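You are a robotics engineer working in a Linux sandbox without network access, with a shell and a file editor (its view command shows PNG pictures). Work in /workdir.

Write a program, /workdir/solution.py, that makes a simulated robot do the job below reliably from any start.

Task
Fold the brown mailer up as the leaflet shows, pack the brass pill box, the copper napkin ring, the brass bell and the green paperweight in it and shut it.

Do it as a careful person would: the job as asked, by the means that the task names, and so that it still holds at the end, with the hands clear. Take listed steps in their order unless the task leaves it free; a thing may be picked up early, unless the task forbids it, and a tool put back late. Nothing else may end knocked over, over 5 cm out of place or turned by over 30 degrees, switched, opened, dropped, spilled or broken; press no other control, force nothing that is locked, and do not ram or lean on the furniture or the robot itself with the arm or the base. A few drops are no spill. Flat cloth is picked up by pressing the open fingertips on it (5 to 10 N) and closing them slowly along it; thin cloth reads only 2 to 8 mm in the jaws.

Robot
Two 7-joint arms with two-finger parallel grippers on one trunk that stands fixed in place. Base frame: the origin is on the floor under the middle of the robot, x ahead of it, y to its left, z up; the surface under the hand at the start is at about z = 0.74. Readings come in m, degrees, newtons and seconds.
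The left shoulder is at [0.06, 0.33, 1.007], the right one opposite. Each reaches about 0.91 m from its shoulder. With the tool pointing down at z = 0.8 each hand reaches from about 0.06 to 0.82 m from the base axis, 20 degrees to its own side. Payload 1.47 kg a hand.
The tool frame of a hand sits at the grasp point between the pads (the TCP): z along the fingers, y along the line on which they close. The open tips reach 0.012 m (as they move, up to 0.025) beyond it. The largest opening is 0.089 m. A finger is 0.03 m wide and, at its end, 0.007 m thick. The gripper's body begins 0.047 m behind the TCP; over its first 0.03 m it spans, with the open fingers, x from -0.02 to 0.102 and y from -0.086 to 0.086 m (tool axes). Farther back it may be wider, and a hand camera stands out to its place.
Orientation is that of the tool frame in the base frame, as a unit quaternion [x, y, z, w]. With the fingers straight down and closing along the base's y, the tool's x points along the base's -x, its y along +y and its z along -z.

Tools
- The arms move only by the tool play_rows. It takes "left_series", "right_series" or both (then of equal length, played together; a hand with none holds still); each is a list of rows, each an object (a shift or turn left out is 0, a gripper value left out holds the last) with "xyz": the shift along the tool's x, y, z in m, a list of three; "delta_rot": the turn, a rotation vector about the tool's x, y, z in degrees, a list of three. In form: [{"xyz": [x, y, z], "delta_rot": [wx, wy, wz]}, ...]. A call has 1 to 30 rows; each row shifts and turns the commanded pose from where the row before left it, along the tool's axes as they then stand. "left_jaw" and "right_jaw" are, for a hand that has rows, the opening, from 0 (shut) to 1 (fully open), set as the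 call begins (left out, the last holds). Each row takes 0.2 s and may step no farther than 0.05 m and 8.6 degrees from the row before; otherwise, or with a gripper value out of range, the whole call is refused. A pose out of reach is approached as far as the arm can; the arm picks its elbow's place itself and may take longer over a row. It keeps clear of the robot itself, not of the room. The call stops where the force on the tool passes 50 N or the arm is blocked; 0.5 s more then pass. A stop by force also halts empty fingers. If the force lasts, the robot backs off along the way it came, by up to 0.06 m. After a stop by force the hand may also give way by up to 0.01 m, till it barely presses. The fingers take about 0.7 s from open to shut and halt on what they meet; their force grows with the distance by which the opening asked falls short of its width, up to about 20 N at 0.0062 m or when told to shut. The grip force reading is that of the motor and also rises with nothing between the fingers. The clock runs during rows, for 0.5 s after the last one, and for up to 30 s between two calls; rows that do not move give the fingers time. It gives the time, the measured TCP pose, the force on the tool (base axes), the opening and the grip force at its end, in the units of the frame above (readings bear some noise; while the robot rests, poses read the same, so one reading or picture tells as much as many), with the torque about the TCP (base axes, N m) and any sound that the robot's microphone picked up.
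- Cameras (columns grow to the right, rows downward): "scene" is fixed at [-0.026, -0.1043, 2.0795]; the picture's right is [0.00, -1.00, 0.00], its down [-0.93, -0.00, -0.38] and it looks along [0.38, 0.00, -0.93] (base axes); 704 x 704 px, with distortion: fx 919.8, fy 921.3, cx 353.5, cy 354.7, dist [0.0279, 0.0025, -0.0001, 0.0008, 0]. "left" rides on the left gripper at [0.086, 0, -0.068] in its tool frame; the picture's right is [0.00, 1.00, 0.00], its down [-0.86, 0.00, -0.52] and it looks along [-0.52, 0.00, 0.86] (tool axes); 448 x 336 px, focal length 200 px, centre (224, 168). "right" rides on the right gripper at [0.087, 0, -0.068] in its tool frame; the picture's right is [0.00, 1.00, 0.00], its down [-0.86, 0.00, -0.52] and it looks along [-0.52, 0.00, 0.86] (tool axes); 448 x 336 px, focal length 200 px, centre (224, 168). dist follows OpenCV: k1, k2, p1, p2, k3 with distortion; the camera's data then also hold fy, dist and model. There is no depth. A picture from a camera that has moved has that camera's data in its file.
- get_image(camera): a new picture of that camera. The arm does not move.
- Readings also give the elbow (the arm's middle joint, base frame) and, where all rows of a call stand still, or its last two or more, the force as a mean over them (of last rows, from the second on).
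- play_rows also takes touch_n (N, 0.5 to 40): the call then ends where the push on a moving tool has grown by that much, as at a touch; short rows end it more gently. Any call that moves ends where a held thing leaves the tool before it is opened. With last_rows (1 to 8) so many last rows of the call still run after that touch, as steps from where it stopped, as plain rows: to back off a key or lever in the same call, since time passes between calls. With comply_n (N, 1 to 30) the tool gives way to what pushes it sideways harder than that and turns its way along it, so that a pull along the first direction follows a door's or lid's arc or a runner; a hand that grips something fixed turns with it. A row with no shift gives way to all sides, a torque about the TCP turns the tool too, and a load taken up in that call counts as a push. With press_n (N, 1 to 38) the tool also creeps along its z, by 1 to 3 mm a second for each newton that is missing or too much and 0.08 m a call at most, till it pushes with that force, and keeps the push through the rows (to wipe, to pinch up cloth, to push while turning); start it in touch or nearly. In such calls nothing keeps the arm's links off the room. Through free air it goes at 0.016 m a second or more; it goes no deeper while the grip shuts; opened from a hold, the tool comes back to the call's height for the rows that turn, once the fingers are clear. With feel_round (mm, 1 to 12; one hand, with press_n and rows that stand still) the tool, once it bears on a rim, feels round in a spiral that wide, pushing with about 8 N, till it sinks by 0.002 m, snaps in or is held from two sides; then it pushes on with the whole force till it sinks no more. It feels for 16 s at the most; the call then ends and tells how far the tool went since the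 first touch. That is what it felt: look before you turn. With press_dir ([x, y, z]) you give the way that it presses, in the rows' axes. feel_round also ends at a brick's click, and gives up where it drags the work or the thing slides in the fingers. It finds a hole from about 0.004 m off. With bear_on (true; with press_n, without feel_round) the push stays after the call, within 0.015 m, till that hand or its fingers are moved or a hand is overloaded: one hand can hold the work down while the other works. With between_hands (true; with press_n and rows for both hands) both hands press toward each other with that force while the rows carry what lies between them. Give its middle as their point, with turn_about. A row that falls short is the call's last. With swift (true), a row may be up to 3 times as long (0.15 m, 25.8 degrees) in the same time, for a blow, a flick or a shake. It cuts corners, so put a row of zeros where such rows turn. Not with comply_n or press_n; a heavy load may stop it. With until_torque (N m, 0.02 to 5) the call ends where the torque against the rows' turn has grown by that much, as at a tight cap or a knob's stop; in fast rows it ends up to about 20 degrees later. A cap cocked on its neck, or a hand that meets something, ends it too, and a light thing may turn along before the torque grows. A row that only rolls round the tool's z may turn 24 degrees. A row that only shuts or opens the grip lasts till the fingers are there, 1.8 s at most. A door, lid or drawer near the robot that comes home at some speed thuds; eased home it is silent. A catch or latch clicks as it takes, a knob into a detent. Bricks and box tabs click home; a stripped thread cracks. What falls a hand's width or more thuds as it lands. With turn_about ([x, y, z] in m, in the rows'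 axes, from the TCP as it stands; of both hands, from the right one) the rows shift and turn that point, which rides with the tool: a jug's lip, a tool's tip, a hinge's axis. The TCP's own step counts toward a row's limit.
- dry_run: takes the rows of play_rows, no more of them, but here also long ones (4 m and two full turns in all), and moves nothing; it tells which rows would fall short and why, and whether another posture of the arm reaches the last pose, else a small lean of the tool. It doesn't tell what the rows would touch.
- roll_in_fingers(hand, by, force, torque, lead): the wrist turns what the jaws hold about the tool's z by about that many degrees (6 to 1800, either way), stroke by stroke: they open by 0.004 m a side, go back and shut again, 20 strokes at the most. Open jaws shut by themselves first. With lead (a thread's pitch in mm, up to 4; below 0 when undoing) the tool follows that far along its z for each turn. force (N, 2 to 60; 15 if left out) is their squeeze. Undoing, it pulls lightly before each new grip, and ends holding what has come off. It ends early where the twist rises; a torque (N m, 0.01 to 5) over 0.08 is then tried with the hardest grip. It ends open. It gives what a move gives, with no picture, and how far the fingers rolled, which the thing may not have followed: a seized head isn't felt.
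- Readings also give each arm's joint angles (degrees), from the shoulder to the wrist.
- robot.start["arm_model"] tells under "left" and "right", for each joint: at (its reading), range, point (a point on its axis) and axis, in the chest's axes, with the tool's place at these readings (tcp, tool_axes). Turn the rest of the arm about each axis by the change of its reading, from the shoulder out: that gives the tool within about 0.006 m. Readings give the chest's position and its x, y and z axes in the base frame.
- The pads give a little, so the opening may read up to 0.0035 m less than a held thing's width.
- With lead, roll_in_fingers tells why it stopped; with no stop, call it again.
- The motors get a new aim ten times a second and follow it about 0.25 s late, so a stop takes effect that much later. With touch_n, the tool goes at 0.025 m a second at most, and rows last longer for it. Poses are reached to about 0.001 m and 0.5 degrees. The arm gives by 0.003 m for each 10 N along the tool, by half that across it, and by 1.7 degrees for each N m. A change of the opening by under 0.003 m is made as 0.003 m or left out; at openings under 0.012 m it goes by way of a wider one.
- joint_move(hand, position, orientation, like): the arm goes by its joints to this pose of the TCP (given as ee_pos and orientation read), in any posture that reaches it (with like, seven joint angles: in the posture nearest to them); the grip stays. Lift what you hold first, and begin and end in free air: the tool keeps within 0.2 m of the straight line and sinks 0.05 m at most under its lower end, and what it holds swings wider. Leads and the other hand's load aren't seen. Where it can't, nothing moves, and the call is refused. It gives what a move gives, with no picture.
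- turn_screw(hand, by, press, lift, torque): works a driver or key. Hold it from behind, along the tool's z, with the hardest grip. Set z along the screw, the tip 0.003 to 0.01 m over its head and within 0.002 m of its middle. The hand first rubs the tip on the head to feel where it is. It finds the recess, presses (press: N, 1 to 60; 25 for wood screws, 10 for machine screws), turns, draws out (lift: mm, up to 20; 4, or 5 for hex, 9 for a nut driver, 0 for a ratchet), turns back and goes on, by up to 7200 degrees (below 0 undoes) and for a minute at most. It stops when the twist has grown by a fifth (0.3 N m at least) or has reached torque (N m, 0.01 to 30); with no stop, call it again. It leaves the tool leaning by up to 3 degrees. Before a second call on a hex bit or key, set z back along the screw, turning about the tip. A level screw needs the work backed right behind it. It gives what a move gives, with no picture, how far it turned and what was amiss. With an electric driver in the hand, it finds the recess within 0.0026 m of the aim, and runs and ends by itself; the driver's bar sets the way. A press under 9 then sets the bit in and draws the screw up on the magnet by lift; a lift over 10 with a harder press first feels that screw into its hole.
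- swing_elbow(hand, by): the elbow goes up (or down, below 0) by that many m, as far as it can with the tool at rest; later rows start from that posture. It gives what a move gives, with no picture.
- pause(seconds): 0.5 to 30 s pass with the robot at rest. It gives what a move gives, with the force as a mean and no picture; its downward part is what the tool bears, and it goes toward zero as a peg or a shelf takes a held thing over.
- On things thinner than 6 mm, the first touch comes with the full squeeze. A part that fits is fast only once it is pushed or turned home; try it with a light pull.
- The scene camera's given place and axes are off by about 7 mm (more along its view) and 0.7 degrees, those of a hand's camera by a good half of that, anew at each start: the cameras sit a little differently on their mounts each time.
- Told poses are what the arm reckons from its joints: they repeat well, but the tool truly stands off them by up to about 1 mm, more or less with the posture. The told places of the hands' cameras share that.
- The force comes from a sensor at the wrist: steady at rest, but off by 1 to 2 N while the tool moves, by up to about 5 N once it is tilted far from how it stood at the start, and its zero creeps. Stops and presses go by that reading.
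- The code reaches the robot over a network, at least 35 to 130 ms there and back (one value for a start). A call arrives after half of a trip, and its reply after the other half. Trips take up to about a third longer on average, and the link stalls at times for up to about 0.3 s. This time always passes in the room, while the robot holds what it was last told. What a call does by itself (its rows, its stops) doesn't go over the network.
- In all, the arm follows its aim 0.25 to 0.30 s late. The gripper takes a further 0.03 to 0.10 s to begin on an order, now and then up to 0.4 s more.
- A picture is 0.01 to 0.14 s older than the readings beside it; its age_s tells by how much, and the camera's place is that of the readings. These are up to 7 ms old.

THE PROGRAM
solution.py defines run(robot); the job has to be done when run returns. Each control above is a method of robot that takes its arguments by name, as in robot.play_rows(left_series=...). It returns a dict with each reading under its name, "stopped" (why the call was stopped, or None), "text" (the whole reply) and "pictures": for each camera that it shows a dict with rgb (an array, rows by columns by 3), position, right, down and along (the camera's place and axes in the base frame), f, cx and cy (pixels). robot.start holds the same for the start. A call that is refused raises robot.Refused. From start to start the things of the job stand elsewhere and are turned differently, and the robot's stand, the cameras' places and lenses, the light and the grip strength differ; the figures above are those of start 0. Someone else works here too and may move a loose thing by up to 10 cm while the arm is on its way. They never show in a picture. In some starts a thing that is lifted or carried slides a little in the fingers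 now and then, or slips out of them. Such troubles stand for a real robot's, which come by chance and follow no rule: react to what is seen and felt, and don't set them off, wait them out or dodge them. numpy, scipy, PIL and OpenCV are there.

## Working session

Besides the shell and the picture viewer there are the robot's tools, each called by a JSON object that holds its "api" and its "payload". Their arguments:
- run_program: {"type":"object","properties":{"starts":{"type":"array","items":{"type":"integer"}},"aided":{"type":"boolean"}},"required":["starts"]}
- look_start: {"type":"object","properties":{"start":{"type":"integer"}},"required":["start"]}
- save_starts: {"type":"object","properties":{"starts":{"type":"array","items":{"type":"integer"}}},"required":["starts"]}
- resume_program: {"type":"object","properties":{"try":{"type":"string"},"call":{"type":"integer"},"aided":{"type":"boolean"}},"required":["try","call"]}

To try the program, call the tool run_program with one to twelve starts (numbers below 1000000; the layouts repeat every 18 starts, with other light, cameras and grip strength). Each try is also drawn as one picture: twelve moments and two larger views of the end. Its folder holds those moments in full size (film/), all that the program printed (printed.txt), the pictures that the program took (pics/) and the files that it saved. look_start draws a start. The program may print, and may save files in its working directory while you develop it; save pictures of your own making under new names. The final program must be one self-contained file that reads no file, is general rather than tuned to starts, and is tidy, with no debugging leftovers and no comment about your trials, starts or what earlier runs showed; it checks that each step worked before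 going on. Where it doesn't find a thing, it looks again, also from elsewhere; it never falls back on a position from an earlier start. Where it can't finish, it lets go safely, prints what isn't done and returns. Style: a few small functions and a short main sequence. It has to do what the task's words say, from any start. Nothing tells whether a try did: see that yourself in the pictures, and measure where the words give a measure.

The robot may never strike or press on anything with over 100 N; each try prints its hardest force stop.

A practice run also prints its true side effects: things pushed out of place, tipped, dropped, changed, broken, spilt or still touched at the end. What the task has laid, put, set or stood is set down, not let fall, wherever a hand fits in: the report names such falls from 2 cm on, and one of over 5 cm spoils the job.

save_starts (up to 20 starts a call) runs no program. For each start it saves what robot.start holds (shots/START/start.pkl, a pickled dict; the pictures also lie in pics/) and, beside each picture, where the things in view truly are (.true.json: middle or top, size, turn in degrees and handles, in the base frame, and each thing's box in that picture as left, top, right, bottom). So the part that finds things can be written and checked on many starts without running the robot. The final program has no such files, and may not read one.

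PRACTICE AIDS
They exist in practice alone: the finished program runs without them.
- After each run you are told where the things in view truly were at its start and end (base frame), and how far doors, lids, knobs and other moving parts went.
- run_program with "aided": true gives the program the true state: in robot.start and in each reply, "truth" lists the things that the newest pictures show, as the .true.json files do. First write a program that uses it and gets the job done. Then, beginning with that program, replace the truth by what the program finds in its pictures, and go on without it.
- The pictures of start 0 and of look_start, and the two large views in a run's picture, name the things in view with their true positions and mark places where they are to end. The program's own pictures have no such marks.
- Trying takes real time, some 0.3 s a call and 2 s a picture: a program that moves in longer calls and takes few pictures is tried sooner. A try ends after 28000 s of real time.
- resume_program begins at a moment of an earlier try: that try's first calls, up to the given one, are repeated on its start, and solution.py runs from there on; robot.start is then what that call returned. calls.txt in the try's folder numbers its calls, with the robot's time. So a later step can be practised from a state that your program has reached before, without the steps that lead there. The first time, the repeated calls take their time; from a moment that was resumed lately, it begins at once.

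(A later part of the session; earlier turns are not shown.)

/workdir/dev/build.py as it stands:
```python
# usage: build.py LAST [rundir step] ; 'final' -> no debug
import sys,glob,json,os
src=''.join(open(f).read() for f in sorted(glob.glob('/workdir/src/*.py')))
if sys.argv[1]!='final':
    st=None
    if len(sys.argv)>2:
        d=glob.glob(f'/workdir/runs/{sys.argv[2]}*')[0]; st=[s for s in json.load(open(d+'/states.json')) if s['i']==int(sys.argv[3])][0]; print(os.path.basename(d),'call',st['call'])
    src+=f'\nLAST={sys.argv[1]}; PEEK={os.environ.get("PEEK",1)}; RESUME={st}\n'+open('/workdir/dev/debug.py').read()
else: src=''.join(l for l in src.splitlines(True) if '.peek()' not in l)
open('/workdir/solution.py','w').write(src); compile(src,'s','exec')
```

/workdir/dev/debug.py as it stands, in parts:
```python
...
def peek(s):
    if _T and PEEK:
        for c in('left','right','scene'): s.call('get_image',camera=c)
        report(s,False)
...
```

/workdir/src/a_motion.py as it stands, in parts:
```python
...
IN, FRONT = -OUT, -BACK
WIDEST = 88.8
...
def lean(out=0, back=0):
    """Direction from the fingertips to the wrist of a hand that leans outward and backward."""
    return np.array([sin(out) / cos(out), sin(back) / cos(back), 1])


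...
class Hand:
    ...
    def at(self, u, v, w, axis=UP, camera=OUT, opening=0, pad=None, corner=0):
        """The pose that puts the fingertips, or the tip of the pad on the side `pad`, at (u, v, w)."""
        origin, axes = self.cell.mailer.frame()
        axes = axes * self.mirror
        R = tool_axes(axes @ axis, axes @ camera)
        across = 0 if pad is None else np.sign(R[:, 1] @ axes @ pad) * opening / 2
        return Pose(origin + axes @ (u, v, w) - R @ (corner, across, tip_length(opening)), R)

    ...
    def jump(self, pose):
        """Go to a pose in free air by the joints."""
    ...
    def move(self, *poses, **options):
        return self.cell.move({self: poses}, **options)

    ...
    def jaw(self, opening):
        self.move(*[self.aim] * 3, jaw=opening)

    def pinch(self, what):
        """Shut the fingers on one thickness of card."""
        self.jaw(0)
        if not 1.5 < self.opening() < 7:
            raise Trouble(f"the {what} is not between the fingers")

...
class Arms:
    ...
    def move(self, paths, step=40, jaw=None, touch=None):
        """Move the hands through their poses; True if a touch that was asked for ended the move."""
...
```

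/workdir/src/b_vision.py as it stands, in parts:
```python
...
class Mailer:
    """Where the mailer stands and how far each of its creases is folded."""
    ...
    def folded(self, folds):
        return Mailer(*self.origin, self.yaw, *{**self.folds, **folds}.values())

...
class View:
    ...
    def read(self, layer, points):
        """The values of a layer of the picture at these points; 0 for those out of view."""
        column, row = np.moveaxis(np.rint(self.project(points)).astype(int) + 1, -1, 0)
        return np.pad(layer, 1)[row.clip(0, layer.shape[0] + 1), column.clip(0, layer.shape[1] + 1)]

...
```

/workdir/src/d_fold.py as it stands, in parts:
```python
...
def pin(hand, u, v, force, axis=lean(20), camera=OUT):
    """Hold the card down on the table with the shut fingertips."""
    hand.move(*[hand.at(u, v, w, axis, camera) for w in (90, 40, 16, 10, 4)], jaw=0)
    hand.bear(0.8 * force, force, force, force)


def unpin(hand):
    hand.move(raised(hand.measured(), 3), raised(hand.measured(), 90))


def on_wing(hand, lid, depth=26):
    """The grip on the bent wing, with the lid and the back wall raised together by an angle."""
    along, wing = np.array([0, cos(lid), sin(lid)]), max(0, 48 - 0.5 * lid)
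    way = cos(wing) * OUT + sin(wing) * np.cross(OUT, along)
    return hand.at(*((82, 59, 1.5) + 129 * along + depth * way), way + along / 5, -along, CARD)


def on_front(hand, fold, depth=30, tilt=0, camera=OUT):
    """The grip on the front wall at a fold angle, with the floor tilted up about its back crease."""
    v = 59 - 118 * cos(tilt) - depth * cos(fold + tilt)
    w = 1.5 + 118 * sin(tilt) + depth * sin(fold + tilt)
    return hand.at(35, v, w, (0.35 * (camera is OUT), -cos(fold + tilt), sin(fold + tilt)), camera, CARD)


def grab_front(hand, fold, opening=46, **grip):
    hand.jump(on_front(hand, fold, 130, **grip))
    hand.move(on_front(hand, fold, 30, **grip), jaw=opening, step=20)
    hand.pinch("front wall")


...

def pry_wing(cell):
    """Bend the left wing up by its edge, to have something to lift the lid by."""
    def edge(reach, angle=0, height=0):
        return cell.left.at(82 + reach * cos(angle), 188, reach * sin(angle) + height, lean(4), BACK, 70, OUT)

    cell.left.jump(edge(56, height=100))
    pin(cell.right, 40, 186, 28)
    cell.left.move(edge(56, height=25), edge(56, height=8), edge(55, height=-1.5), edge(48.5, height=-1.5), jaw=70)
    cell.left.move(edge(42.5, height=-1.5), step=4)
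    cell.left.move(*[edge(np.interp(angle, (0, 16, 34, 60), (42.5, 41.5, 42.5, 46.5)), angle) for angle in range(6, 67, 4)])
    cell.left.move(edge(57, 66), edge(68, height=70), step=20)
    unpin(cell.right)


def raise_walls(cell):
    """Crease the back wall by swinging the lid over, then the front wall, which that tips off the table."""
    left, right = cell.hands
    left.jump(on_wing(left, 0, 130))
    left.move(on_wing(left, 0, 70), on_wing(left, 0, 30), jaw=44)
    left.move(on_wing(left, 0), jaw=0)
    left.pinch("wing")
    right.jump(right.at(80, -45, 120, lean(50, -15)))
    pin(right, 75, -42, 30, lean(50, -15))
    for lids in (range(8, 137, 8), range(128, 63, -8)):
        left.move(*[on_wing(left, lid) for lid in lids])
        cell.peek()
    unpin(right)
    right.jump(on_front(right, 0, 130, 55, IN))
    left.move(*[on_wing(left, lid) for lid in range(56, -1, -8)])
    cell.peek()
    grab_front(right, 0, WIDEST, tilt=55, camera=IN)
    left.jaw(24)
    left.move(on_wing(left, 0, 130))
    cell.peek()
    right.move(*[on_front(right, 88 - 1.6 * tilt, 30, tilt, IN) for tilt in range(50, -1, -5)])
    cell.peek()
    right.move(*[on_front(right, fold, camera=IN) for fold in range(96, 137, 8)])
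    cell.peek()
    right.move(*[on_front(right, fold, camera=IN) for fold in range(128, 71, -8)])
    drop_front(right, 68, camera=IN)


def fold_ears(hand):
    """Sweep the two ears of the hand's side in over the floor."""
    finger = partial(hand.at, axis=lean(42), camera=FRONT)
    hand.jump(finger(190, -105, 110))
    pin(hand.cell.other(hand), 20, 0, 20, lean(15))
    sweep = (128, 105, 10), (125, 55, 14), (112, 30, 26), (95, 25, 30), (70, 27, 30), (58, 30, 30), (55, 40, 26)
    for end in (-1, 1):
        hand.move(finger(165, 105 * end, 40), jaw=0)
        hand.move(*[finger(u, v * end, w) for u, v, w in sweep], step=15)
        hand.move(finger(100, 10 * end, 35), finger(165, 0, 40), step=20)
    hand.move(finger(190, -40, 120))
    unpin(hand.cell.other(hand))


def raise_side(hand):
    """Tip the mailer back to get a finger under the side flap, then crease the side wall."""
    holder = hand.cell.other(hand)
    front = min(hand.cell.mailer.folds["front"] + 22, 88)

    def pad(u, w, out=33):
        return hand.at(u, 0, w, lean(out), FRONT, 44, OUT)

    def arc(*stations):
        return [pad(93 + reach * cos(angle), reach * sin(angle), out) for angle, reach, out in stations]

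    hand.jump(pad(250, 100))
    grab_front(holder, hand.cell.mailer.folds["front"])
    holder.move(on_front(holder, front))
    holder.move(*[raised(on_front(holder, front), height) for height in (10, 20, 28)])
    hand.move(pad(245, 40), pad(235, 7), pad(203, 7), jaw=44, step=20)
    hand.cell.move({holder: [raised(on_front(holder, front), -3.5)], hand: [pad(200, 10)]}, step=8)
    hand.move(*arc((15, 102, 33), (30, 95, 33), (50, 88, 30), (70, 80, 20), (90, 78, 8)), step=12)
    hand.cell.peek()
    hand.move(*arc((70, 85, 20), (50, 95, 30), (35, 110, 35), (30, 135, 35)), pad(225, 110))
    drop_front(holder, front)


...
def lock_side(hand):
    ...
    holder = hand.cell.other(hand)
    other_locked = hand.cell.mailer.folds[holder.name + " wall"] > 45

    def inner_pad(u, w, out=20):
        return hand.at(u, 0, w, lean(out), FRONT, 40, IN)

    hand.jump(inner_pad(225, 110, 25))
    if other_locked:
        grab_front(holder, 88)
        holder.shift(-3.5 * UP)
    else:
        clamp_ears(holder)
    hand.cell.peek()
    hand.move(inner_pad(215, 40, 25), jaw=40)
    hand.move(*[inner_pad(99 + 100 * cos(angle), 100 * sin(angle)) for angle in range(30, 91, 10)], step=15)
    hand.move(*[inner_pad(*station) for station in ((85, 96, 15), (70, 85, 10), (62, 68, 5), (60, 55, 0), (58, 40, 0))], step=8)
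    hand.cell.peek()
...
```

```bash
cd /workdir && dev/L 072 2 | grep -v " pin \| pry_wing "
```

```text
== 2 square the blank up call 72 t 106.2
  73 square_up  L [105.2 6.4 3.3] F[0.9 -2. 5.8] op0.0 J[-3 128 2 32 125] | R [105.5 24.3 3. ] F[0.4 -0.3 5. ] op0.0 J[-8 149 2 24 115]   
  74 square_up  L [170.8 6.2 3.3] F[-2.8 0.8 6.2] op0.0 J[-5 133 3 30 117] | R [17.7 100.1 3. ] F[2.6 -1.6 9.3] op0.0 J[-9 123 6 34 114]   
  75 square_up  L [172.5 5.4 99.9] F[-0.1 0.2 -0.2] op0.0 J[-6 130 1 46 118] | R [17.4 99.8 100. ] F[-0.3 0. 0.1] op0.0 J[-10 121 3 48 116]   
  SEE [439.8  -4.2 740. ] -97.3 err [ 0.2 -0.1] -0.3 tilt 0 
  81 square_up  L [106. 11.4 3.2] F[1.8 -2.7 6.4] op0.0 J[-7 130 4 32 116] | R [106.1 19.6 2.8] F[1.5 -1.8 7.9] op0.0 J[-8 135 5 29 116]   
  82 square_up  L [110.9 5.5 3.4] F[-0.9 1.7 4.8] op0.0 J[-7 132 4 30 116] | R [94.5 48.9 3.1] F[1.7 -3. 8. ] op0.0 J[-8 128 6 32 114]   
  83 square_up  L [112.5 3.1 99.8] F[0.2 0.1 0.3] op0.0 J[-8 129 1 46 119] | R [95.3 48.4 100.5] F[-0.2 0.5 0.3] op0.0 J[-10 125 2 46 117]   
  SEE [447.3  -1.  740. ] -91.6 err [-0.   0.3] 0.4 tilt 0 
== 3 bend a wing up call 88 t 130.7
  99 unpin  R [39.8 185.9 97.7] F[-0.5 0.4 0.2] op0.0 J[-10 94 32 50 92]   
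  SEE [447.9  -0.8 740. ] -91.6 err [-0.2 -0.1] 0.4 tilt 0 llw=28/
== 4 raise the front and back walls call 104 t 157.1
  105 raise_walls jm L [177.1 190.6 107.2] F[-0.3 -0.3 -1. ] op88.8 J[-10 78 48 81 155]   
  106 raise_walls  L [103.6 187.9 25.2] F[0.4 -1.2 -0.9] op44.0 J[-7 78 51 72 154]   
  107 raise_walls  L [98. 189. 25.2] F[-1. -1. 3.8] op4.1 J[-7 78 52 71 154]   
  108 raise_walls  L [97.9 189. 25.2] F[-1.2 -1.2 4.1] op4.1 J[-6 78 52 71 154]   
  109 raise_walls jm R [89.7 -47.3 127.6] F[-1.1 0.2 0.6] op88.8 J[-13 155 89 37 29]   
  115 raise_walls  L [107.1 -32.9 93.2] F[-6.2 2.6 0.3] op3.7 J[4 145 89 81 -34] | R [74.1 -42.1 13.3] F[0.3 -2.2 29.9] op0.0 J[-12 150 110 43 2]   
  PEEK [447.9  -0.8 740. ] -91.6 err [-9.2 -0.3] -0.6 tilt 0 l=6 llw=2 rlw=-20
  119 raise_walls  L [107.5 109.5 120.9] F[0.1 -0.6 -1.1] op3.3 J[4 122 86 71 60] | R [74.1 -41.6 13.4] F[-0.3 -1.1 29.5] op0.0 J[-12 150 111 43 3]   
  PEEK [447.9  -0.8 740. ] -91.6 err [-9.2 -1.3] -0.6 tilt 0 bw=62 l=2 llw=15
  123 unpin  R [74.5 -42.1 102.6] F[-0.9 0.4 0.6] op0.0 J[-11 154 94 36 24]   
  124 raise_walls jm R [34.7 -83.4 204.7] F[-1. 1. 0.3] op0.0 J[-9 146 -48 47 1]   
  125 raise_walls  L [99.6 189.1 25.9] F[2.3 -2.7 8.1] op3.7 J[-6 78 51 72 154]   
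  PEEK [447.9  -0.8 740. ] -91.6 err [ -6.6 -23.3] 0.4 tilt 53 bw=52 llw=44
  129 grab_front jm L [99.6 189.1 25.8] F[2. -2.5 8.2] op3.7 J[-6 78 51 72 154] | R [34.9 -83.6 204.4] F[-0.9 0.4 -0.1] op0.0 J[-9 146 -48 47 1]   
  130 grab_front  L [99.7 189.1 25.7] F[2.3 -3. 8.5] op3.7 J[-6 78 51 72 154] | R [35.2 -33. 132.4] F[-0.8 0.4 0.5] op88.8 J[-14 144 -62 30 10]   
  131 grab_front  L [99.7 189.2 25.7] F[2.1 -2.4 7.7] op3.7 J[-6 78 51 71 154] | R [35.6 -26.4 122.5] F[-0.5 0.4 0.6] op3.0 J[-14 144 -62 30 10]   
  132 raise_walls  L [98.9 189.1 26.2] F[0.5 -1. -1.3] op24.1 J[-6 78 51 72 154]   
  133 raise_walls  L [167.9 188.1 97.5] F[0.1 -0.7 -1.1] op24.1 J[-9 79 48 80 155]   
  PEEK [447.9  -0.8 740. ] -91.6 err [ -6.5 -25.3] 0.4 tilt 55 llw=20
  137 raise_walls  R [34.8 -60. 32. ] F[0.3 0.2 1.6] op3.0 J[-13 137 1 31 -46]   
  PEEK [447.9  -0.8 740. ] -91.6 err [-5.2 -0.2] -0.6 tilt 0 fw=87 bw=54 llw=20
  141 raise_walls  R [34.8 -37.2 23.3] F[0.7 -0.1 2. ] op3.0 J[-7 83 25 92 -71]   
  PEEK [447.9  -0.8 740. ] -91.6 err [-5.2 -1.2] -0.6 tilt 0 fw=135 bw=55 llw=20
  145 raise_walls  R [35. -68.4 30.5] F[-0. 0.4 0.7] op3.0 J[-23 146 -35 18 -10]   
  146 drop_front  R [35.6 -70.2 29.5] F[-0.5 0.6 0.3] op3.0 J[-26 146 -48 17 2]   
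  147 drop_front  R [34.5 -70.6 29.8] F[-0.6 0.3 0.4] op35.9 J[-26 146 -48 18 2]   
  148 drop_front  R [35.1 -104. 113.3] F[-0.4 0.7 0.2] op35.9 J[-25 149 -41 36 -3]   
  SEE [447.5  -8.4 740. ] -91.7 err [ 0.4 -0.4] 0.3 tilt 0 fw=68/ bw=55/ llw=20/20 rlw=0/-4
```

```bash
cd /workdir && python3 - <<'E'
s=open('src/d_fold.py').read()
a=s.index("def grab_front"); b=s.index("def pry_wing")
s=s[:a]+'''def grab_front(hand):
    hand.jump(on_front(hand, 87, 130))
    hand.move(on_front(hand, 87, 80), on_front(hand, 87), jaw=64, step=15)
    hand.pinch("front wall")


def drop_front(hand):
    hand.move(on_front(hand, 87))
    hand.jaw(64)
    hand.move(on_front(hand, 87, 130))


'''+s[b:]
a=s.index("def raise_walls"); b=s.index("def fold_ears")
s=s[:a]+'''def raise_walls(cell):
    """Crease the back wall by swinging the lid over, then the front wall, which that tips off the table."""
    left, right = cell.hands
    on_wall = partial(on_front, right, camera=IN)
    left.jump(on_wing(left, 0, 130))
    left.move(on_wing(left, 0, 70), on_wing(left, 0, 36), jaw=44)
    left.move(on_wing(left, 0), jaw=0)
    left.pinch("wing")
    right.jump(right.at(80, -45, 120, lean(55, -20)))
    pin(right, 79, -48, 28, lean(55, -20))
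    left.move(*[on_wing(left, lid) for lid in range(8, 137, 8)])
    cell.peek()
    left.move(*[on_wing(left, lid) for lid in range(128, 63, -8)])
    unpin(right)
    right.jump(on_wall(0, 130, 54))
    left.move(*[on_wing(left, lid) for lid in range(58, 0, -8)])
    cell.peek()
    right.move(on_wall(0, 30, 54), jaw=WIDEST, step=15)
    right.pinch("front wall")
    left.jaw(24)
    left.move(on_wing(left, 0, 130))
    right.move(*[on_wall(88 - 1.6 * tilt, 30, tilt) for tilt in range(50, -1, -5)])
    right.move(*[on_wall(fold) for fold in (*range(96, 137, 8), *range(128, 79, -8))])
    cell.mailer = Mailer(max(cell.bench[0], 500), 0, cell.bench[2], -90).folded(cell.mailer.folds)
    right.move(on_wall(80), step=15)
    right.jaw(40)
    right.move(on_wall(80, 130))


'''+s[b:]
s=s.replace("def on_wing(hand, lid, depth=26)","def on_wing(hand, lid, depth=31)")
s=s.replace('''    front = min(hand.cell.mailer.folds["front"] + 22, 88)
''','').replace('''    grab_front(holder, hand.cell.mailer.folds["front"])
    holder.move(on_front(holder, front))
''','''    grab_front(holder)
''').replace("on_front(holder, front)","on_front(holder, 87)").replace("drop_front(holder, front)","drop_front(holder)").replace("_front(holder, 88)","_front(holder)")
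s=s.replace("    hand.move(pad(245, 40)","    hand.cell.peek()\n    hand.move(pad(245, 40)")
open('src/d_fold.py','w').write(s)
E
python3 dev/build.py 8 072 4
```

```text
072_start0 call 104
```

{"api": "resume_program", "payload": {"try": "072_start0", "call": 104, "aided": true}}

```text
start 0: the program ran to its end; ended at 361 s after 135 calls; force stops 0; side effects: none; picture: runs/073_start0/film.png
truly, at the start (base frame, m): brown mailer middle [0.401, -0.052, 0.741], turned -106.0 degrees; brass pill box middle [0.395, 0.271, 0.751], turned 98.0 degrees; brown mailer inside top [0.405, -0.053, 0.743], turned -106.0 degrees; copper napkin ring middle [0.628, 0.167, 0.753], turned 48.0 degrees; brass bell middle [0.435, -0.343, 0.756], turned -148.0 degrees; green paperweight middle [0.519, -0.374, 0.749], turned -49.0 degrees; brown mailer right back ear middle [0.453, -0.187, 0.741], turned to 0.0 degrees (shut 90.0, open 0.0); brown mailer right lid wing middle [0.542, -0.198, 0.741], turned to 0.0 degrees (shut 90.0, open 0.0); brown mailer right wall top middle [0.359, -0.201, 0.741], turned to 0.0 degrees (shut 90.0, open 0.0); brown mailer right inner wall middle [0.35, -0.231, 0.741], turned to 0.0 degrees (shut 90.0, open 0.0); brown mailer right outer wall middle [0.368, -0.17, 0.741], turned to -0.0 degrees (shut 90.0, open 0.0); brown mailer back wall middle [0.486, -0.075, 0.741], turned to -0.0 degrees (shut 90.0, open 0.0); brown mailer lid middle [0.569, -0.099, 0.741], turned to -0.0 degrees (shut 90.0, open 0.0); brown mailer left inner wall middle [0.451, 0.128, 0.741], turned to 0.0 degrees (shut 90.0, open 0.0); brown mailer left wall top middle [0.442, 0.097, 0.741], turned to 0.0 degrees (shut 90.0, open 0.0);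 brown mailer left outer wall middle [0.434, 0.066, 0.741], turned to -0.0 degrees (shut 90.0, open 0.0)
truly, at the end (base frame, m): brown mailer middle [0.501, -0.012, 0.741], turned -91.0 degrees; brass pill box middle [0.393, 0.351, 0.751], turned 112.0 degrees; brown mailer inside top [0.505, -0.012, 0.743], turned -91.0 degrees; copper napkin ring middle [0.631, 0.351, 0.753], turned 65.0 degrees; brass bell middle [0.418, -0.388, 0.756], turned -156.0 degrees; green paperweight middle [0.519, -0.374, 0.749], turned -49.0 degrees; brown mailer right inner wall middle [0.499, -0.117, 0.805], turned to 63.9 degrees (shut 90.0, open 0.0); brown mailer right wall top middle [0.499, -0.143, 0.789], turned to 40.6 degrees (shut 90.0, open 0.0); brown mailer right front ear middle [0.452, -0.106, 0.777], turned to 80.5 degrees (shut 90.0, open 0.0); brown mailer left front ear middle [0.454, 0.083, 0.777], turned to 80.4 degrees (shut 90.0, open 0.0); brown mailer right outer wall middle [0.499, -0.124, 0.764], turned to 49.6 degrees (shut 90.0, open 0.0); brown mailer right lid wing middle [0.62, -0.117, 0.841], turned to -0.5 degrees (shut 90.0, open 0.0); brown mailer left lid wing middle [0.616, 0.089, 0.844], turned to 19.6 degrees (shut 90.0, open 0.0); brown mailer left inner wall middle [0.503, 0.175, 0.743], turned to 0.3 degrees (shut 90.0, open 0.0); brown mailer right back ear middle [0.552, -0.108, 0.779], turned to 77.7 degrees (shut 90.0, open 0.0); brown mailer left wall top middle [0.502, 0.143, 0.742], turned to 0.4 degrees (shut 90.0, open 0.0)
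truly, parts that move: brown mailer right back ear turns from 90 (shut) to 0 (open) degrees: 0 at the start, 0 to 153 on the way, 77.7 at the end; brown mailer right lid wing turns from 90 (shut) to 0 (open) degrees: 0 at the start, -5.3 to 1.4 on the way, -0.5 at the end; brown mailer right wall top turns from 90 (shut) to 0 (open) degrees: 0 at the start, -0.1 to 73.9 on the way, 40.6 at the end; brown mailer right inner wall turns from 90 (shut) to 0 (open) degrees: 0 at the start, 0 to 110.7 on the way, 63.9 at the end; brown mailer right outer wall turns from 90 (shut) to 0 (open) degrees: -0 at the start, -1.4 to 90 on the way, 49.6 at the end; brown mailer back wall turns from 90 (shut) to 0 (open) degrees: -0 at the start, -0 to 90.7 on the way, 57.1 at the end; brown mailer lid turns from 90 (shut) to 0 (open) degrees: -0 at the start, -0.1 to 15.1 on the way, 2.6 at the end; brown mailer left inner wall turns from 90 (shut) to 0 (open) degrees: 0 at the start, 0 to 0.3 on the way, 0.3 at the end
ok up to 8 t 360.9
```

```bash
cd /workdir && dev/L 073 | grep -v " pin \| raise_walls \| unpin "
```

```text
== 4 raise the front and back walls call 104 t 157.4
  PEEK [447.9  -0.8 740. ] -91.6 err [-11.3   4.6] -2.6 tilt 0 l=15 llw=7 rlw=-5
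  PEEK [447.9  -0.8 740. ] -91.6 err [ -9.6 -22.3] -0.6 tilt 51 bw=50 l=2 llw=42
  SEE [500.6  -9.9 740. ] -89.8 err [-0.1 -0.4] 0.2 tilt 0 fw=65/ bw=52/ llw=21/22
== 5 fold the left ears in call 139 t 216.1
  140 fold_ears jm L [198.7 -105. 118.8] F[0. -0.6 -1.1] op88.8 J[-14 152 54 52 142]   
  146 fold_ears  L [165.4 -106. 39.9] F[-0.2 -0.6 -1.1] op0.0 J[-11 151 71 46 127] | R [20. 0.4 6.3] F[1.2 -2.4 20.1] op0.0 J[-3 121 31 28 95]   
  147 fold_ears  L [54.7 -40.2 25.8] F[0.3 0.3 -1.2] op0.0 J[-3 133 79 40 134] | R [20. 0.5 6.3] F[1.1 -2.6 20.2] op0.0 J[-3 121 31 28 95]   
  148 fold_ears  L [164.2 -0.1 40.5] F[-0.8 -0.4 -0.9] op0.0 J[-11 130 66 51 133] | R [20. 0.5 6.3] F[1.4 -2.4 20.7] op0.0 J[-3 121 31 28 95]   
  149 fold_ears  L [164.1 105. 39.4] F[-0.1 -0. -1.5] op0.0 J[-11 106 62 58 141] | R [20. 0.5 6.3] F[0.6 -2. 19.4] op0.0 J[-3 121 31 28 95]   
  150 fold_ears  L [53.9 39.5 26. ] F[-0.3 -1.8 -1.3] op0.0 J[-4 117 71 44 141] | R [19.9 0.6 6.3] F[1.1 -2.2 19.9] op0.0 J[-3 121 31 28 95]   
  151 fold_ears  L [164.3 -0.6 40.3] F[-0.4 -0.8 -0.9] op0.0 J[-10 130 66 51 133] | R [19.9 0.6 6.3] F[1.6 -2.5 20.2] op0.0 J[-3 121 31 28 95]   
  152 fold_ears  L [188.9 -39.9 120.3] F[0.2 -0.6 -1.6] op0.0 J[-12 138 55 56 143] | R [19.9 0.6 6.3] F[1. -2.3 20.1] op0.0 J[-3 121 31 28 95]   
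  SEE [499.9 -10.4 740. ] -89.7 err [ 0.4 -0.1] 0.3 tilt 0 fw=57/ bw=51/ lfe=82/80 lbe=80/78 llw=21/22
== 6 fold the right ears in call 158 t 249.1
  159 fold_ears jm R [198.7 -104.9 118.7] F[-0.4 -0.3 0.4] op88.8 J[-14 151 52 54 140]   
  165 fold_ears  L [19.2 0.3 6.8] F[0.6 -1.2 17.5] op0.0 J[-2 120 29 28 98] | R [165. -105.2 40.1] F[-0.6 0.2 0.5] op0.0 J[-11 150 67 48 127]   
  166 fold_ears  L [19.3 0.3 6.8] F[0.3 -1.1 17.4] op0.0 J[-2 120 29 28 98] | R [54. -40.5 26.1] F[-0.3 1.2 1.1] op0.0 J[-2 134 76 41 133]   
  167 fold_ears  L [19.3 0.3 6.8] F[0.5 -1.2 17.1] op0.0 J[-2 120 29 28 98] | R [165.1 -0.3 40. ] F[-0.6 0. 0.5] op0.0 J[-10 129 64 53 132]   
  168 fold_ears  L [19.3 0.3 6.8] F[0.3 -1.4 17.3] op0.0 J[-2 120 29 28 98] | R [165.1 104.8 40.1] F[0. 0.5 0.4] op0.0 J[-10 105 60 59 140]   
  169 fold_ears  L [19.2 0.3 6.8] F[0.4 -1.1 17.1] op0.0 J[-2 120 29 28 98] | R [53.6 39.5 26.6] F[-0.4 -0.7 0.8] op0.0 J[-3 118 69 46 140]   
  170 fold_ears  L [19.3 0.3 6.8] F[0.8 -1.3 17.5] op0.0 J[-2 120 29 28 98] | R [163.7 -0.4 40.2] F[-0.5 0.3 0.6] op0.0 J[-9 129 63 52 132]   
  171 fold_ears  L [19.2 0.3 6.8] F[0.5 -1.4 18.3] op0.0 J[-2 120 29 28 98] | R [188.9 -40. 119.8] F[-0.1 0. 0.2] op0.0 J[-12 137 52 58 141]   
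  SEE [500.  -10.3 740. ] -89.8 err [ 0.3 -0. ] 0.2 tilt 0 fw=57/ bw=51/ lfe=83/80 lbe=79/78 llw=20/22 rfe=86/80 rbe=80/78
== 7 raise the right wall call 177 t 282.6
  178 raise_side jm R [237.9 0.2 122. ] F[-0.7 0.5 0.2] op88.8 J[-12 130 43 56 147]   
  179 grab_front jm L [39.2 -67.2 143. ] F[0. -0.2 -1. ] op88.8 J[-6 135 25 35 105]   
  180 grab_front  L [36.5 -60.8 36.1] F[0.3 -0.7 -0.5] op64.0 J[-1 136 40 22 90]   
  181 grab_front  L [34.2 -58.8 35.8] F[0.1 -0.4 5. ] op3.3 J[-2 135 40 22 90]   
  182 raise_side  L [35.2 -60.6 59. ] F[0.5 -0.6 -0.4] op3.0 J[-3 136 36 25 94]   
  PEEK [500.  -10.3 740. ] -89.8 err [1.3 1. ] 0.2 tilt 11 fw=75 bw=49 lfe=80 lbe=78 rfe=80
  186 raise_side  R [188.4 0.9 18.4] F[4.8 1.4 0.1] op45.1 J[-7 130 56 43 138]   
  187 raise_side  L [35. -58.1 35.6] F[4.9 -2.5 11.7] op3.3 J[-1 136 40 21 90] | R [182.6 -0.2 21. ] F[2.1 0.7 0.4] op44.8 J[-6 130 56 44 139]   
  188 raise_side  L [34.8 -58. 35.2] F[2.8 -2.4 11.2] op3.3 J[-1 136 41 21 89] | R [71.3 -0.3 81. ] F[1.1 0.4 0.6] op44.4 J[-86 117 71 76 163]   
  PEEK [500.  -10.3 740. ] -89.8 err [ 1.3 -3. ] -0.8 tilt 0 fw=87 bw=49 lfe=80 lbe=78 rfe=89 rbe=88 row=88 rwt=4 riw=3
  192 raise_side  L [34.7 -58. 35.2] F[2.9 -2.6 10.2] op3.3 J[-1 136 41 21 89] | R [206.4 -0.1 121.8] F[-0.1 0.2 0.3] op44.0 J[-90 126 73 87 133]   
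  193 drop_front  L [34.7 -58.3 35.2] F[1.2 0. 3.4] op3.0 J[-1 136 41 21 89]   
  194 drop_front  L [36. -60.7 36. ] F[-0.2 -0.5 -0.2] op63.6 J[-1 136 41 21 90]   
  195 drop_front  L [36.8 -66.1 136. ] F[-0.5 -0.6 -0.6] op63.6 J[-5 135 25 35 105]   
  SEE [503.3  -9.5 740. ] -89.7 err [ 0.4 -0.7] 0.3 tilt 0 fw=66/ bw=51/ lfe=82/80 lbe=80/78 llw=21/22 rfe=86/80 rbe=78/78 row=43/41
== 8 lock the right wall call 200 t 312.7
  201 lock_side jm R [248.4 0.2 111.7] F[-0.2 0.2 0.2] op88.8 J[-13 130 35 51 154]   
  202 clamp_ears  L [96.8 0. 80. ] F[0.1 -0.5 -0.2] op88.8 J[-8 124 9 38 111]   
  203 clamp_ears  L [96.2 0.5 64.5] F[0.8 -0.7 3.9] op88.4 J[-8 124 10 35 110]   
  204 clamp_ears  L [95. 2.2 61.2] F[0.3 -0.1 5.3] op75.5 J[-8 125 9 34 111]   
  205 clamp_ears  L [92.8 2.4 58.6] F[1.1 0.2 5. ] op64.4 J[-8 126 8 32 112]   
  206 clamp_ears  L [88. 2.6 54. ] F[0.5 -0.4 4.3] op51.1 J[-9 127 7 30 114]   
  207 clamp_ears  L [82.5 3.2 51.3] F[-0.1 -0.6 5.4] op42.5 J[-9 127 7 28 115]   
  208 clamp_ears  L [76.8 3.8 47.4] F[-0.3 -0.2 6.2] op31.1 J[-9 128 6 26 116]   
  209 clamp_ears  L [70. 5. 44.4] F[-0.6 -0.1 6.2] op25.5 J[-9 128 5 25 118]   
  210 clamp_ears  L [69.9 5.4 42.7] F[0.2 -0.4 11.4] op23.7 J[-9 128 6 24 117]   
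  PEEK [503.3  -9.5 740. ] -89.7 err [ 0.4 -0.7] 0.3 tilt 0 fw=92 bw=88 l=3 lfe=110 lbe=108 llw=22
  214 lock_side  L [69.7 5.5 42.4] F[0.1 -0.3 11.2] op23.7 J[-9 128 6 24 117] | R [233.5 -0.3 31.2] F[0. 0.1 0.4] op39.6 J[-10 131 44 42 146]   
  215 lock_side  L [69.7 5.2 42.3] F[0.1 -0.7 10.9] op23.7 J[-9 128 6 24 117] | R [117.5 -0.3 93.3] F[0.6 0.2 0.8] op39.6 J[-6 128 32 41 173]   
  216 lock_side  L [69.6 4.8 42.4] F[0. -1.1 11.5] op23.7 J[-9 128 6 24 117] | R [77.2 0.1 42.8] F[-0.8 0.2 4.8] op41.1 J[-67 116 50 56 175]   
  PEEK [503.3  -9.5 740. ] -89.7 err [ 0.4 -0.7] 0.3 tilt 0 fw=92 bw=88 l=3 lfe=110 lbe=109 llw=21 rfe=90 rbe=90 row=90 rwt=70 riw=58
  220 lock_side  L [69.6 5.1 42.3] F[0.1 -0.7 10.9] op23.7 J[-9 128 6 24 117] | R [77.3 10.6 27.3] F[-0.7 0.8 2.5] op36.3 J[-66 127 60 34 170]   
  221 lock_side  L [69.7 5.2 42.1] F[-0.2 -0.2 10.1] op23.7 J[-9 128 6 24 117] | R [81.9 24.5 19.2] F[-1.8 -0.4 1.6] op28.1 J[-55 131 80 10 156]   
  222 lock_side  L [69.8 5.1 42. ] F[-0.2 -0.7 10.6] op23.7 J[-9 128 6 24 117] | R [86.7 24.3 18.6] F[-3.1 1.2 -0.1] op18.5 J[-55 131 81 10 155]   
  223 lock_side  L [69.7 5.1 41.8] F[-0.5 -0.4 10.1] op24.1 J[-9 128 6 24 117] | R [89.7 25. 18.8] F[-2.3 0.8 3.2] op9.6 J[-54 131 82 9 153]   
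  224 lock_side  L [69.7 5. 41.8] F[-0.8 -0. 9.3] op24.1 J[-9 128 6 24 117] | R [89.7 25.1 18.7] F[-1.8 -1.7 9.8] op9.6 J[-55 131 84 10 152]   
  225 lock_side  L [69.7 5. 41.7] F[-0.5 -0.3 10.1] op24.1 J[-9 128 6 24 117] | R [90. 25.7 16.1] F[-1.2 -0.4 13.1] op9.6 J[-54 131 85 9 151]   
  226 lock_side  L [69.8 4.9 41.7] F[-0.4 -0.2 9.8] op24.1 J[-9 128 6 24 117] | R [89.9 25.7 15.1] F[-0.6 -5. 25.2] op9.6 J[-54 130 86 9 151]   
  227 lock_side  L [69.8 4.8 41.7] F[-0.3 -0.1 9.5] op24.1 J[-9 128 5 24 117] | R [89.6 25.6 14.4] F[-1.5 -2.6 34. ] op9.6 J[-54 130 85 10 152]   
  228 lock_side  L [69.8 4.7 41.7] F[-0.4 0.1 9.4] op24.1 J[-9 128 5 24 117] | R [89.6 25.5 14. ] F[-1. -1.3 39.8] op10.0 J[-54 130 84 10 152]   
  229 lock_side  L [69.9 4.7 41.6] F[-0.5 -0.3 9.3] op24.1 J[-9 128 5 24 117] | R [89.7 25.2 13.6] F[-1.2 -1. 39.6] op10.0 J[-54 130 84 10 152]   
  230 lock_side  L [69.8 5. 41.6] F[-0.2 -0.4 9.8] op24.1 J[-9 128 6 24 117] | R [90.5 23.2 13.9] F[-3.9 0.3 0.7] op9.6 J[-55 131 81 11 155]   
  231 lock_side  L [69.6 4.8 41.4] F[-0.6 -0.5 9.8] op24.1 J[-9 128 6 24 117] | R [89.8 25.1 17.5] F[-1.6 0.8 0.7] op24.1 J[-55 131 82 10 154]   
  232 lock_side  L [69.8 5. 39.9] F[-0.1 -0. 7.2] op24.1 J[-9 128 5 24 117] | R [150.2 -51. 120.3] F[0. 0.5 0.6] op24.1 J[-96 130 47 65 168]   
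  233 lock_side  L [67.3 6.7 47.9] F[-1.7 -0. 5.6] op40.7 J[-9 128 5 24 118]   
  234 lock_side  L [150.2 -40. 119.5] F[0.3 -0.2 0. ] op38.9 J[-12 130 1 48 115]   
  SEE [500.6 -12.6 740. ] -90.6 err [ 0.6 -0.4] 0.4 tilt 0 fw=65/65 bw=59/ lfe=82/80 lbe=79/78 llw=19/20 rfe=87/80 rbe=77/78 row=50/50 rwt=0/41 riw=0/64
```

```bash
cd /workdir; ls; wc -l src/*.py dev/*.py; cat src/a_motion.py
```

```text
dev
pics
runs
shots
solution.py
src
start0
  245 src/a_motion.py
  166 src/b_vision.py
  130 src/c_cell.py
  159 src/d_fold.py
   23 src/z_main.py
   10 dev/build.py
    8 dev/data.py
   65 dev/debug.py
   26 dev/e1.py
   20 dev/e10.py
   21 dev/e11.py
    4 dev/e12.py
    7 dev/e13.py
   13 dev/e14.py
    7 dev/e15.py
    9 dev/e16.py
    5 dev/e17.py
    5 dev/e18.py
    9 dev/e19.py
   20 dev/e2.py
   22 dev/e3.py
   25 dev/e4.py
   25 dev/e5.py
   26 dev/e6.py
   34 dev/e7.py
   28 dev/e8.py
   33 dev/e9.py
   22 dev/geom0.py
   12 dev/k1.py
   33 dev/kin.py
   84 dev/lab2.py
  104 dev/lib0.py
   10 dev/mont.py
   18 dev/rect.py
    9 dev/s1.py
  256 dev/steps.py
   13 dev/top.py
   36 dev/v1.py
   21 dev/v2.py
    9 dev/v3.py
   20 dev/v4.py
   24 dev/v5.py
    7 dev/v6.py
 1823 total
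"""Fold the mailer, pack the four wares in it and shut it.

Lengths are in mm, angles in degrees and forces in N.  The mailer's frame has its origin on the
table under the middle of its floor, u to the right, v toward the lid and w up.  A hand's places
are given in that frame, mirrored for the left hand, so that +u is always the hand's own side.
"""
import re
from collections import namedtuple
from functools import partial

import cv2
import numpy as np
from scipy import ndimage
from scipy.optimize import least_squares
from scipy.spatial.transform import Rotation

OUT, BACK, UP = np.eye(3)
IN, FRONT = -OUT, -BACK
WIDEST = 88.8
Pose = namedtuple("Pose", "p R")


class Trouble(Exception):
    """A step did not go as it should."""


def sin(angle):
    return np.sin(np.radians(angle))


def cos(angle):
    return np.cos(np.radians(angle))


def heading(vector):
    return np.degrees(np.arctan2(vector[1], vector[0]))


def wrap(angle):
    return (angle + 180) % 360 - 180


def norm(vector):
    return np.linalg.norm(vector, axis=-1)


def turn(rotvec):
    return cv2.Rodrigues(np.radians(np.asarray(rotvec, float)))[0]


def turn_between(a, b):
    return Rotation.from_matrix(a.T @ b).as_rotvec(degrees=True)


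def lean(out=0, back=0):
    """Direction from the fingertips to the wrist of a hand that leans outward and backward."""
    return np.array([sin(out) / cos(out), sin(back) / cos(back), 1])


def tool_axes(axis, camera):
    z = -axis / norm(axis)
    y = np.cross(z, camera) / norm(np.cross(z, camera))
    return np.column_stack([np.cross(y, z), y, z])


def tip_length(opening):
    """How far the fingertips reach beyond the TCP; they swing on links of 55 mm."""
    return np.sqrt(55 ** 2 - (opening / 2 - 9) ** 2) - 30


def raised(pose, height):
    return Pose(pose.p + height * UP, pose.R)


# ---------------------------------------------------------------------------------------- motion

class Hand:
    """One arm, with the pose that it was last sent to."""

    def __init__(self, cell, name):
        self.cell, self.name = cell, name
        self.side = 1 if name == "right" else -1
        self.mirror = np.array([self.side, 1, 1])
        self.shoulder = np.array([60, -330 * self.side, 0])
        self.mount = np.zeros(7)
        self.aim = self.measured()

    def measured(self):
        reply = self.cell.reply
        return Pose(np.array(reply[self.name + "_ee_pos"]) * 1000,
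                    Rotation.from_quat(reply[self.name + "_orientation"]).as_matrix())

    def force(self):
        return np.array(self.cell.reply[self.name + "_ft_force"])

    def opening(self):
        return self.cell.reply[self.name + "_opening"] * 1000

    def at(self, u, v, w, axis=UP, camera=OUT, opening=0, pad=None, corner=0):
        """The pose that puts the fingertips, or the tip of the pad on the side `pad`, at (u, v, w)."""
        origin, axes = self.cell.mailer.frame()
        axes = axes * self.mirror
        R = tool_axes(axes @ axis, axes @ camera)
        across = 0 if pad is None else np.sign(R[:, 1] @ axes @ pad) * opening / 2
        return Pose(origin + axes @ (u, v, w) - R @ (corner, across, tip_length(opening)), R)

    def over(self, place, roll, tilt=0, opening=0):
        """The pose with the fingertips at a place in the base frame, leaning toward the camera.

        At roll 0 the camera is on the side away from the shoulder; at 90 it is on the outer side.
        """
        camera = turn((heading(place - self.shoulder) - self.side * roll) * UP)[:, 0]
        R = tool_axes(cos(tilt) * UP + sin(tilt) * camera, camera)
        return Pose(place - tip_length(opening) * R[:, 2], R)

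    def tilt_and_roll(self, pose):
        pivot = np.cross(pose.R[:, 2], UP)
        tilt = pivot / max(norm(pivot), 1e-9) * np.degrees(np.arccos(np.clip(-pose.R[2, 2], -1, 1)))
        camera = turn(-tilt) @ pose.R[:, 0]
        return np.r_[tilt, self.side * wrap(heading(pose.p - self.shoulder) - heading(camera))]

    def swing(self, goal, start=None):
        """A way to the goal on which the wrist does not roll past the end of its range."""
        a, b = (np.r_[pose.p, self.tilt_and_roll(pose)] for pose in (start or self.aim, goal))
        count = int(max(norm((b - a)[:3]) / 35, (norm((b - a)[3:]) + norm((b - a)[:2]) / 10) / 7)) + 2
        return [Pose(x[:3], turn(x[3:6]) @ self.over(x[:3], x[6]).R) for x in np.linspace(a, b, count)[1:]]

    def posture(self, pose):
        """Joint angles that reach the pose with the elbow up and the wrist bent the usual way."""
        model = {key: np.array(value) for key, value in self.cell.reply["arm_model"][self.name].items()}
        goal = pose.p / 1000 - self.cell.reply["chest position"]

        def miss(angles):
            p, R = model["tcp"], model["tool_axes"].T
            for point, axis, change in reversed(list(zip(model["point"], model["axis"], angles - model["at"]))):
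                joint = turn(axis * change)
                p, R = point + joint @ (p - point), joint @ R
            return np.r_[3 * (p - goal), (R - pose.R).ravel(), (angles[2] + 12) / 3000]

        low, high = model["range"].T + [[6], [-6]]
        low[5] = 10
        tries = [least_squares(miss, [30, 10, -12, 120, 0, 60, roll], bounds=(low, high)) for roll in (-120, 0, 120)]
        return min(tries, key=lambda result: result.cost).x

    def jump(self, pose):
        """Go to a pose in free air by the joints."""
        stopped = self.cell.call("joint_move", hand=self.name, position=list(pose.p / 1000),
                                 orientation=list(Rotation.from_matrix(pose.R).as_quat()),
                                 like=list(self.posture(pose)))["stopped"]
        self.aim = self.measured() if stopped else pose
        if stopped:
            raise Trouble(stopped)

    def move(self, *poses, **options):
        return self.cell.move({self: poses}, **options)

    def shift(self, offset, **options):
        return self.move(Pose(self.aim.p + offset, self.aim.R), **options)

    def jaw(self, opening):
        self.move(*[self.aim] * 3, jaw=opening)

    def pinch(self, what):
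        """Shut the fingers on one thickness of card."""
        self.jaw(0)
        if not 1.5 < self.opening() < 7:
            raise Trouble(f"the {what} is not between the fingers")

    def look(self):
        return View(self, self.cell.call("get_image", camera=self.name)["pictures"][self.name])

    def bear(self, *forces):
        """Push down with each of these forces in turn, easing off what pushes sideways."""
        for force in forces:
            self.shift(np.clip((self.force() - force * UP) * (0.35, 0.35, 0.42), -6, 6))


def rows_through(starts, paths, step):
    """Cut the hands' paths, which have equally many poses, into rows that run side by side."""
    rows = []
    for goals in zip(*paths):
        turns = [turn_between(a.R, b.R) for a, b in zip(starts, goals)]
        far = max(norm(b.p - a.p) for a, b in zip(starts, goals))
        count = int(max(far / step, norm(turns).max() / 8.2) - 1e-6) + 1
        rows += [[Pose(a.p + (b.p - a.p) * t, a.R @ turn(by * t)) for a, b, by in zip(starts, goals, turns)]
                 for t in np.arange(1, count + 1) / count]
        starts = goals
    return rows


class Arms:
    """The robot and its newest readings."""

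    def __init__(self, robot):
        self.robot, self.reply = robot, dict(robot.start)
        self.hands = self.left, self.right = Hand(self, "left"), Hand(self, "right")

    def call(self, control, **arguments):
        try:
            reply = getattr(self.robot, control)(**arguments)
        except self.robot.Refused as refusal:
            raise Trouble(str(refusal)) from None
        self.reply.update(reply)
        return reply

    def other(self, hand):
        return self.right if hand is self.left else self.left

    def both(self, path, **options):
        return self.move({hand: path(hand) for hand in self.hands}, **options)

    def move(self, paths, step=40, jaw=None, touch=None):
        """Move the hands through their poses; True if a touch that was asked for ended the move."""
        hands = list(paths)
        rows = rows_through([hand.aim for hand in hands], paths.values(), step)
        extra = {} if touch is None else {"touch_n": touch}
        if jaw is not None:
            extra.update({hand.name + "_jaw": min(jaw / WIDEST, 1) for hand in hands})
        while rows:
            reply = self.play(hands, rows[:30], extra)
            stopped = reply["stopped"] or ""
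            if "as was asked" in stopped:
                return True
            if "left the tool" in stopped:
                rest = rows[min(int(re.search(r"\d+|$", stopped)[0] or 30), len(rows)) - 1:]
                rows = rows_through([hand.aim for hand in hands], zip(*rest), 45)
            elif stopped:
                raise Trouble(stopped)
            elif any(norm(hand.aim.p - goal.p) > 6 for hand, goal in zip(hands, rows[:30][-1])):
                raise Trouble("a pose is out of reach")
            else:
                rows = rows_through([hand.aim for hand in hands], zip(*rows[30:]), 45)
        return False

    def play(self, hands, rows, extra):
        series = {}
        for hand, poses in zip(hands, zip(*rows)):
            series[hand.name + "_series"] = [
                {"xyz": list(a.R.T @ (b.p - a.p) / 1000), "delta_rot": list(turn_between(a.R, b.R))}
                for a, b in zip((hand.aim, *poses), poses)]
        reply = self.call("play_rows", **series, **extra)
        for hand, goal in zip(hands, rows[-1]):
            short = "out of reach" in reply["text"] and norm(hand.measured().p - goal.p) > 3
            hand.aim = hand.measured() if reply["stopped"] or short else goal
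        return reply
```

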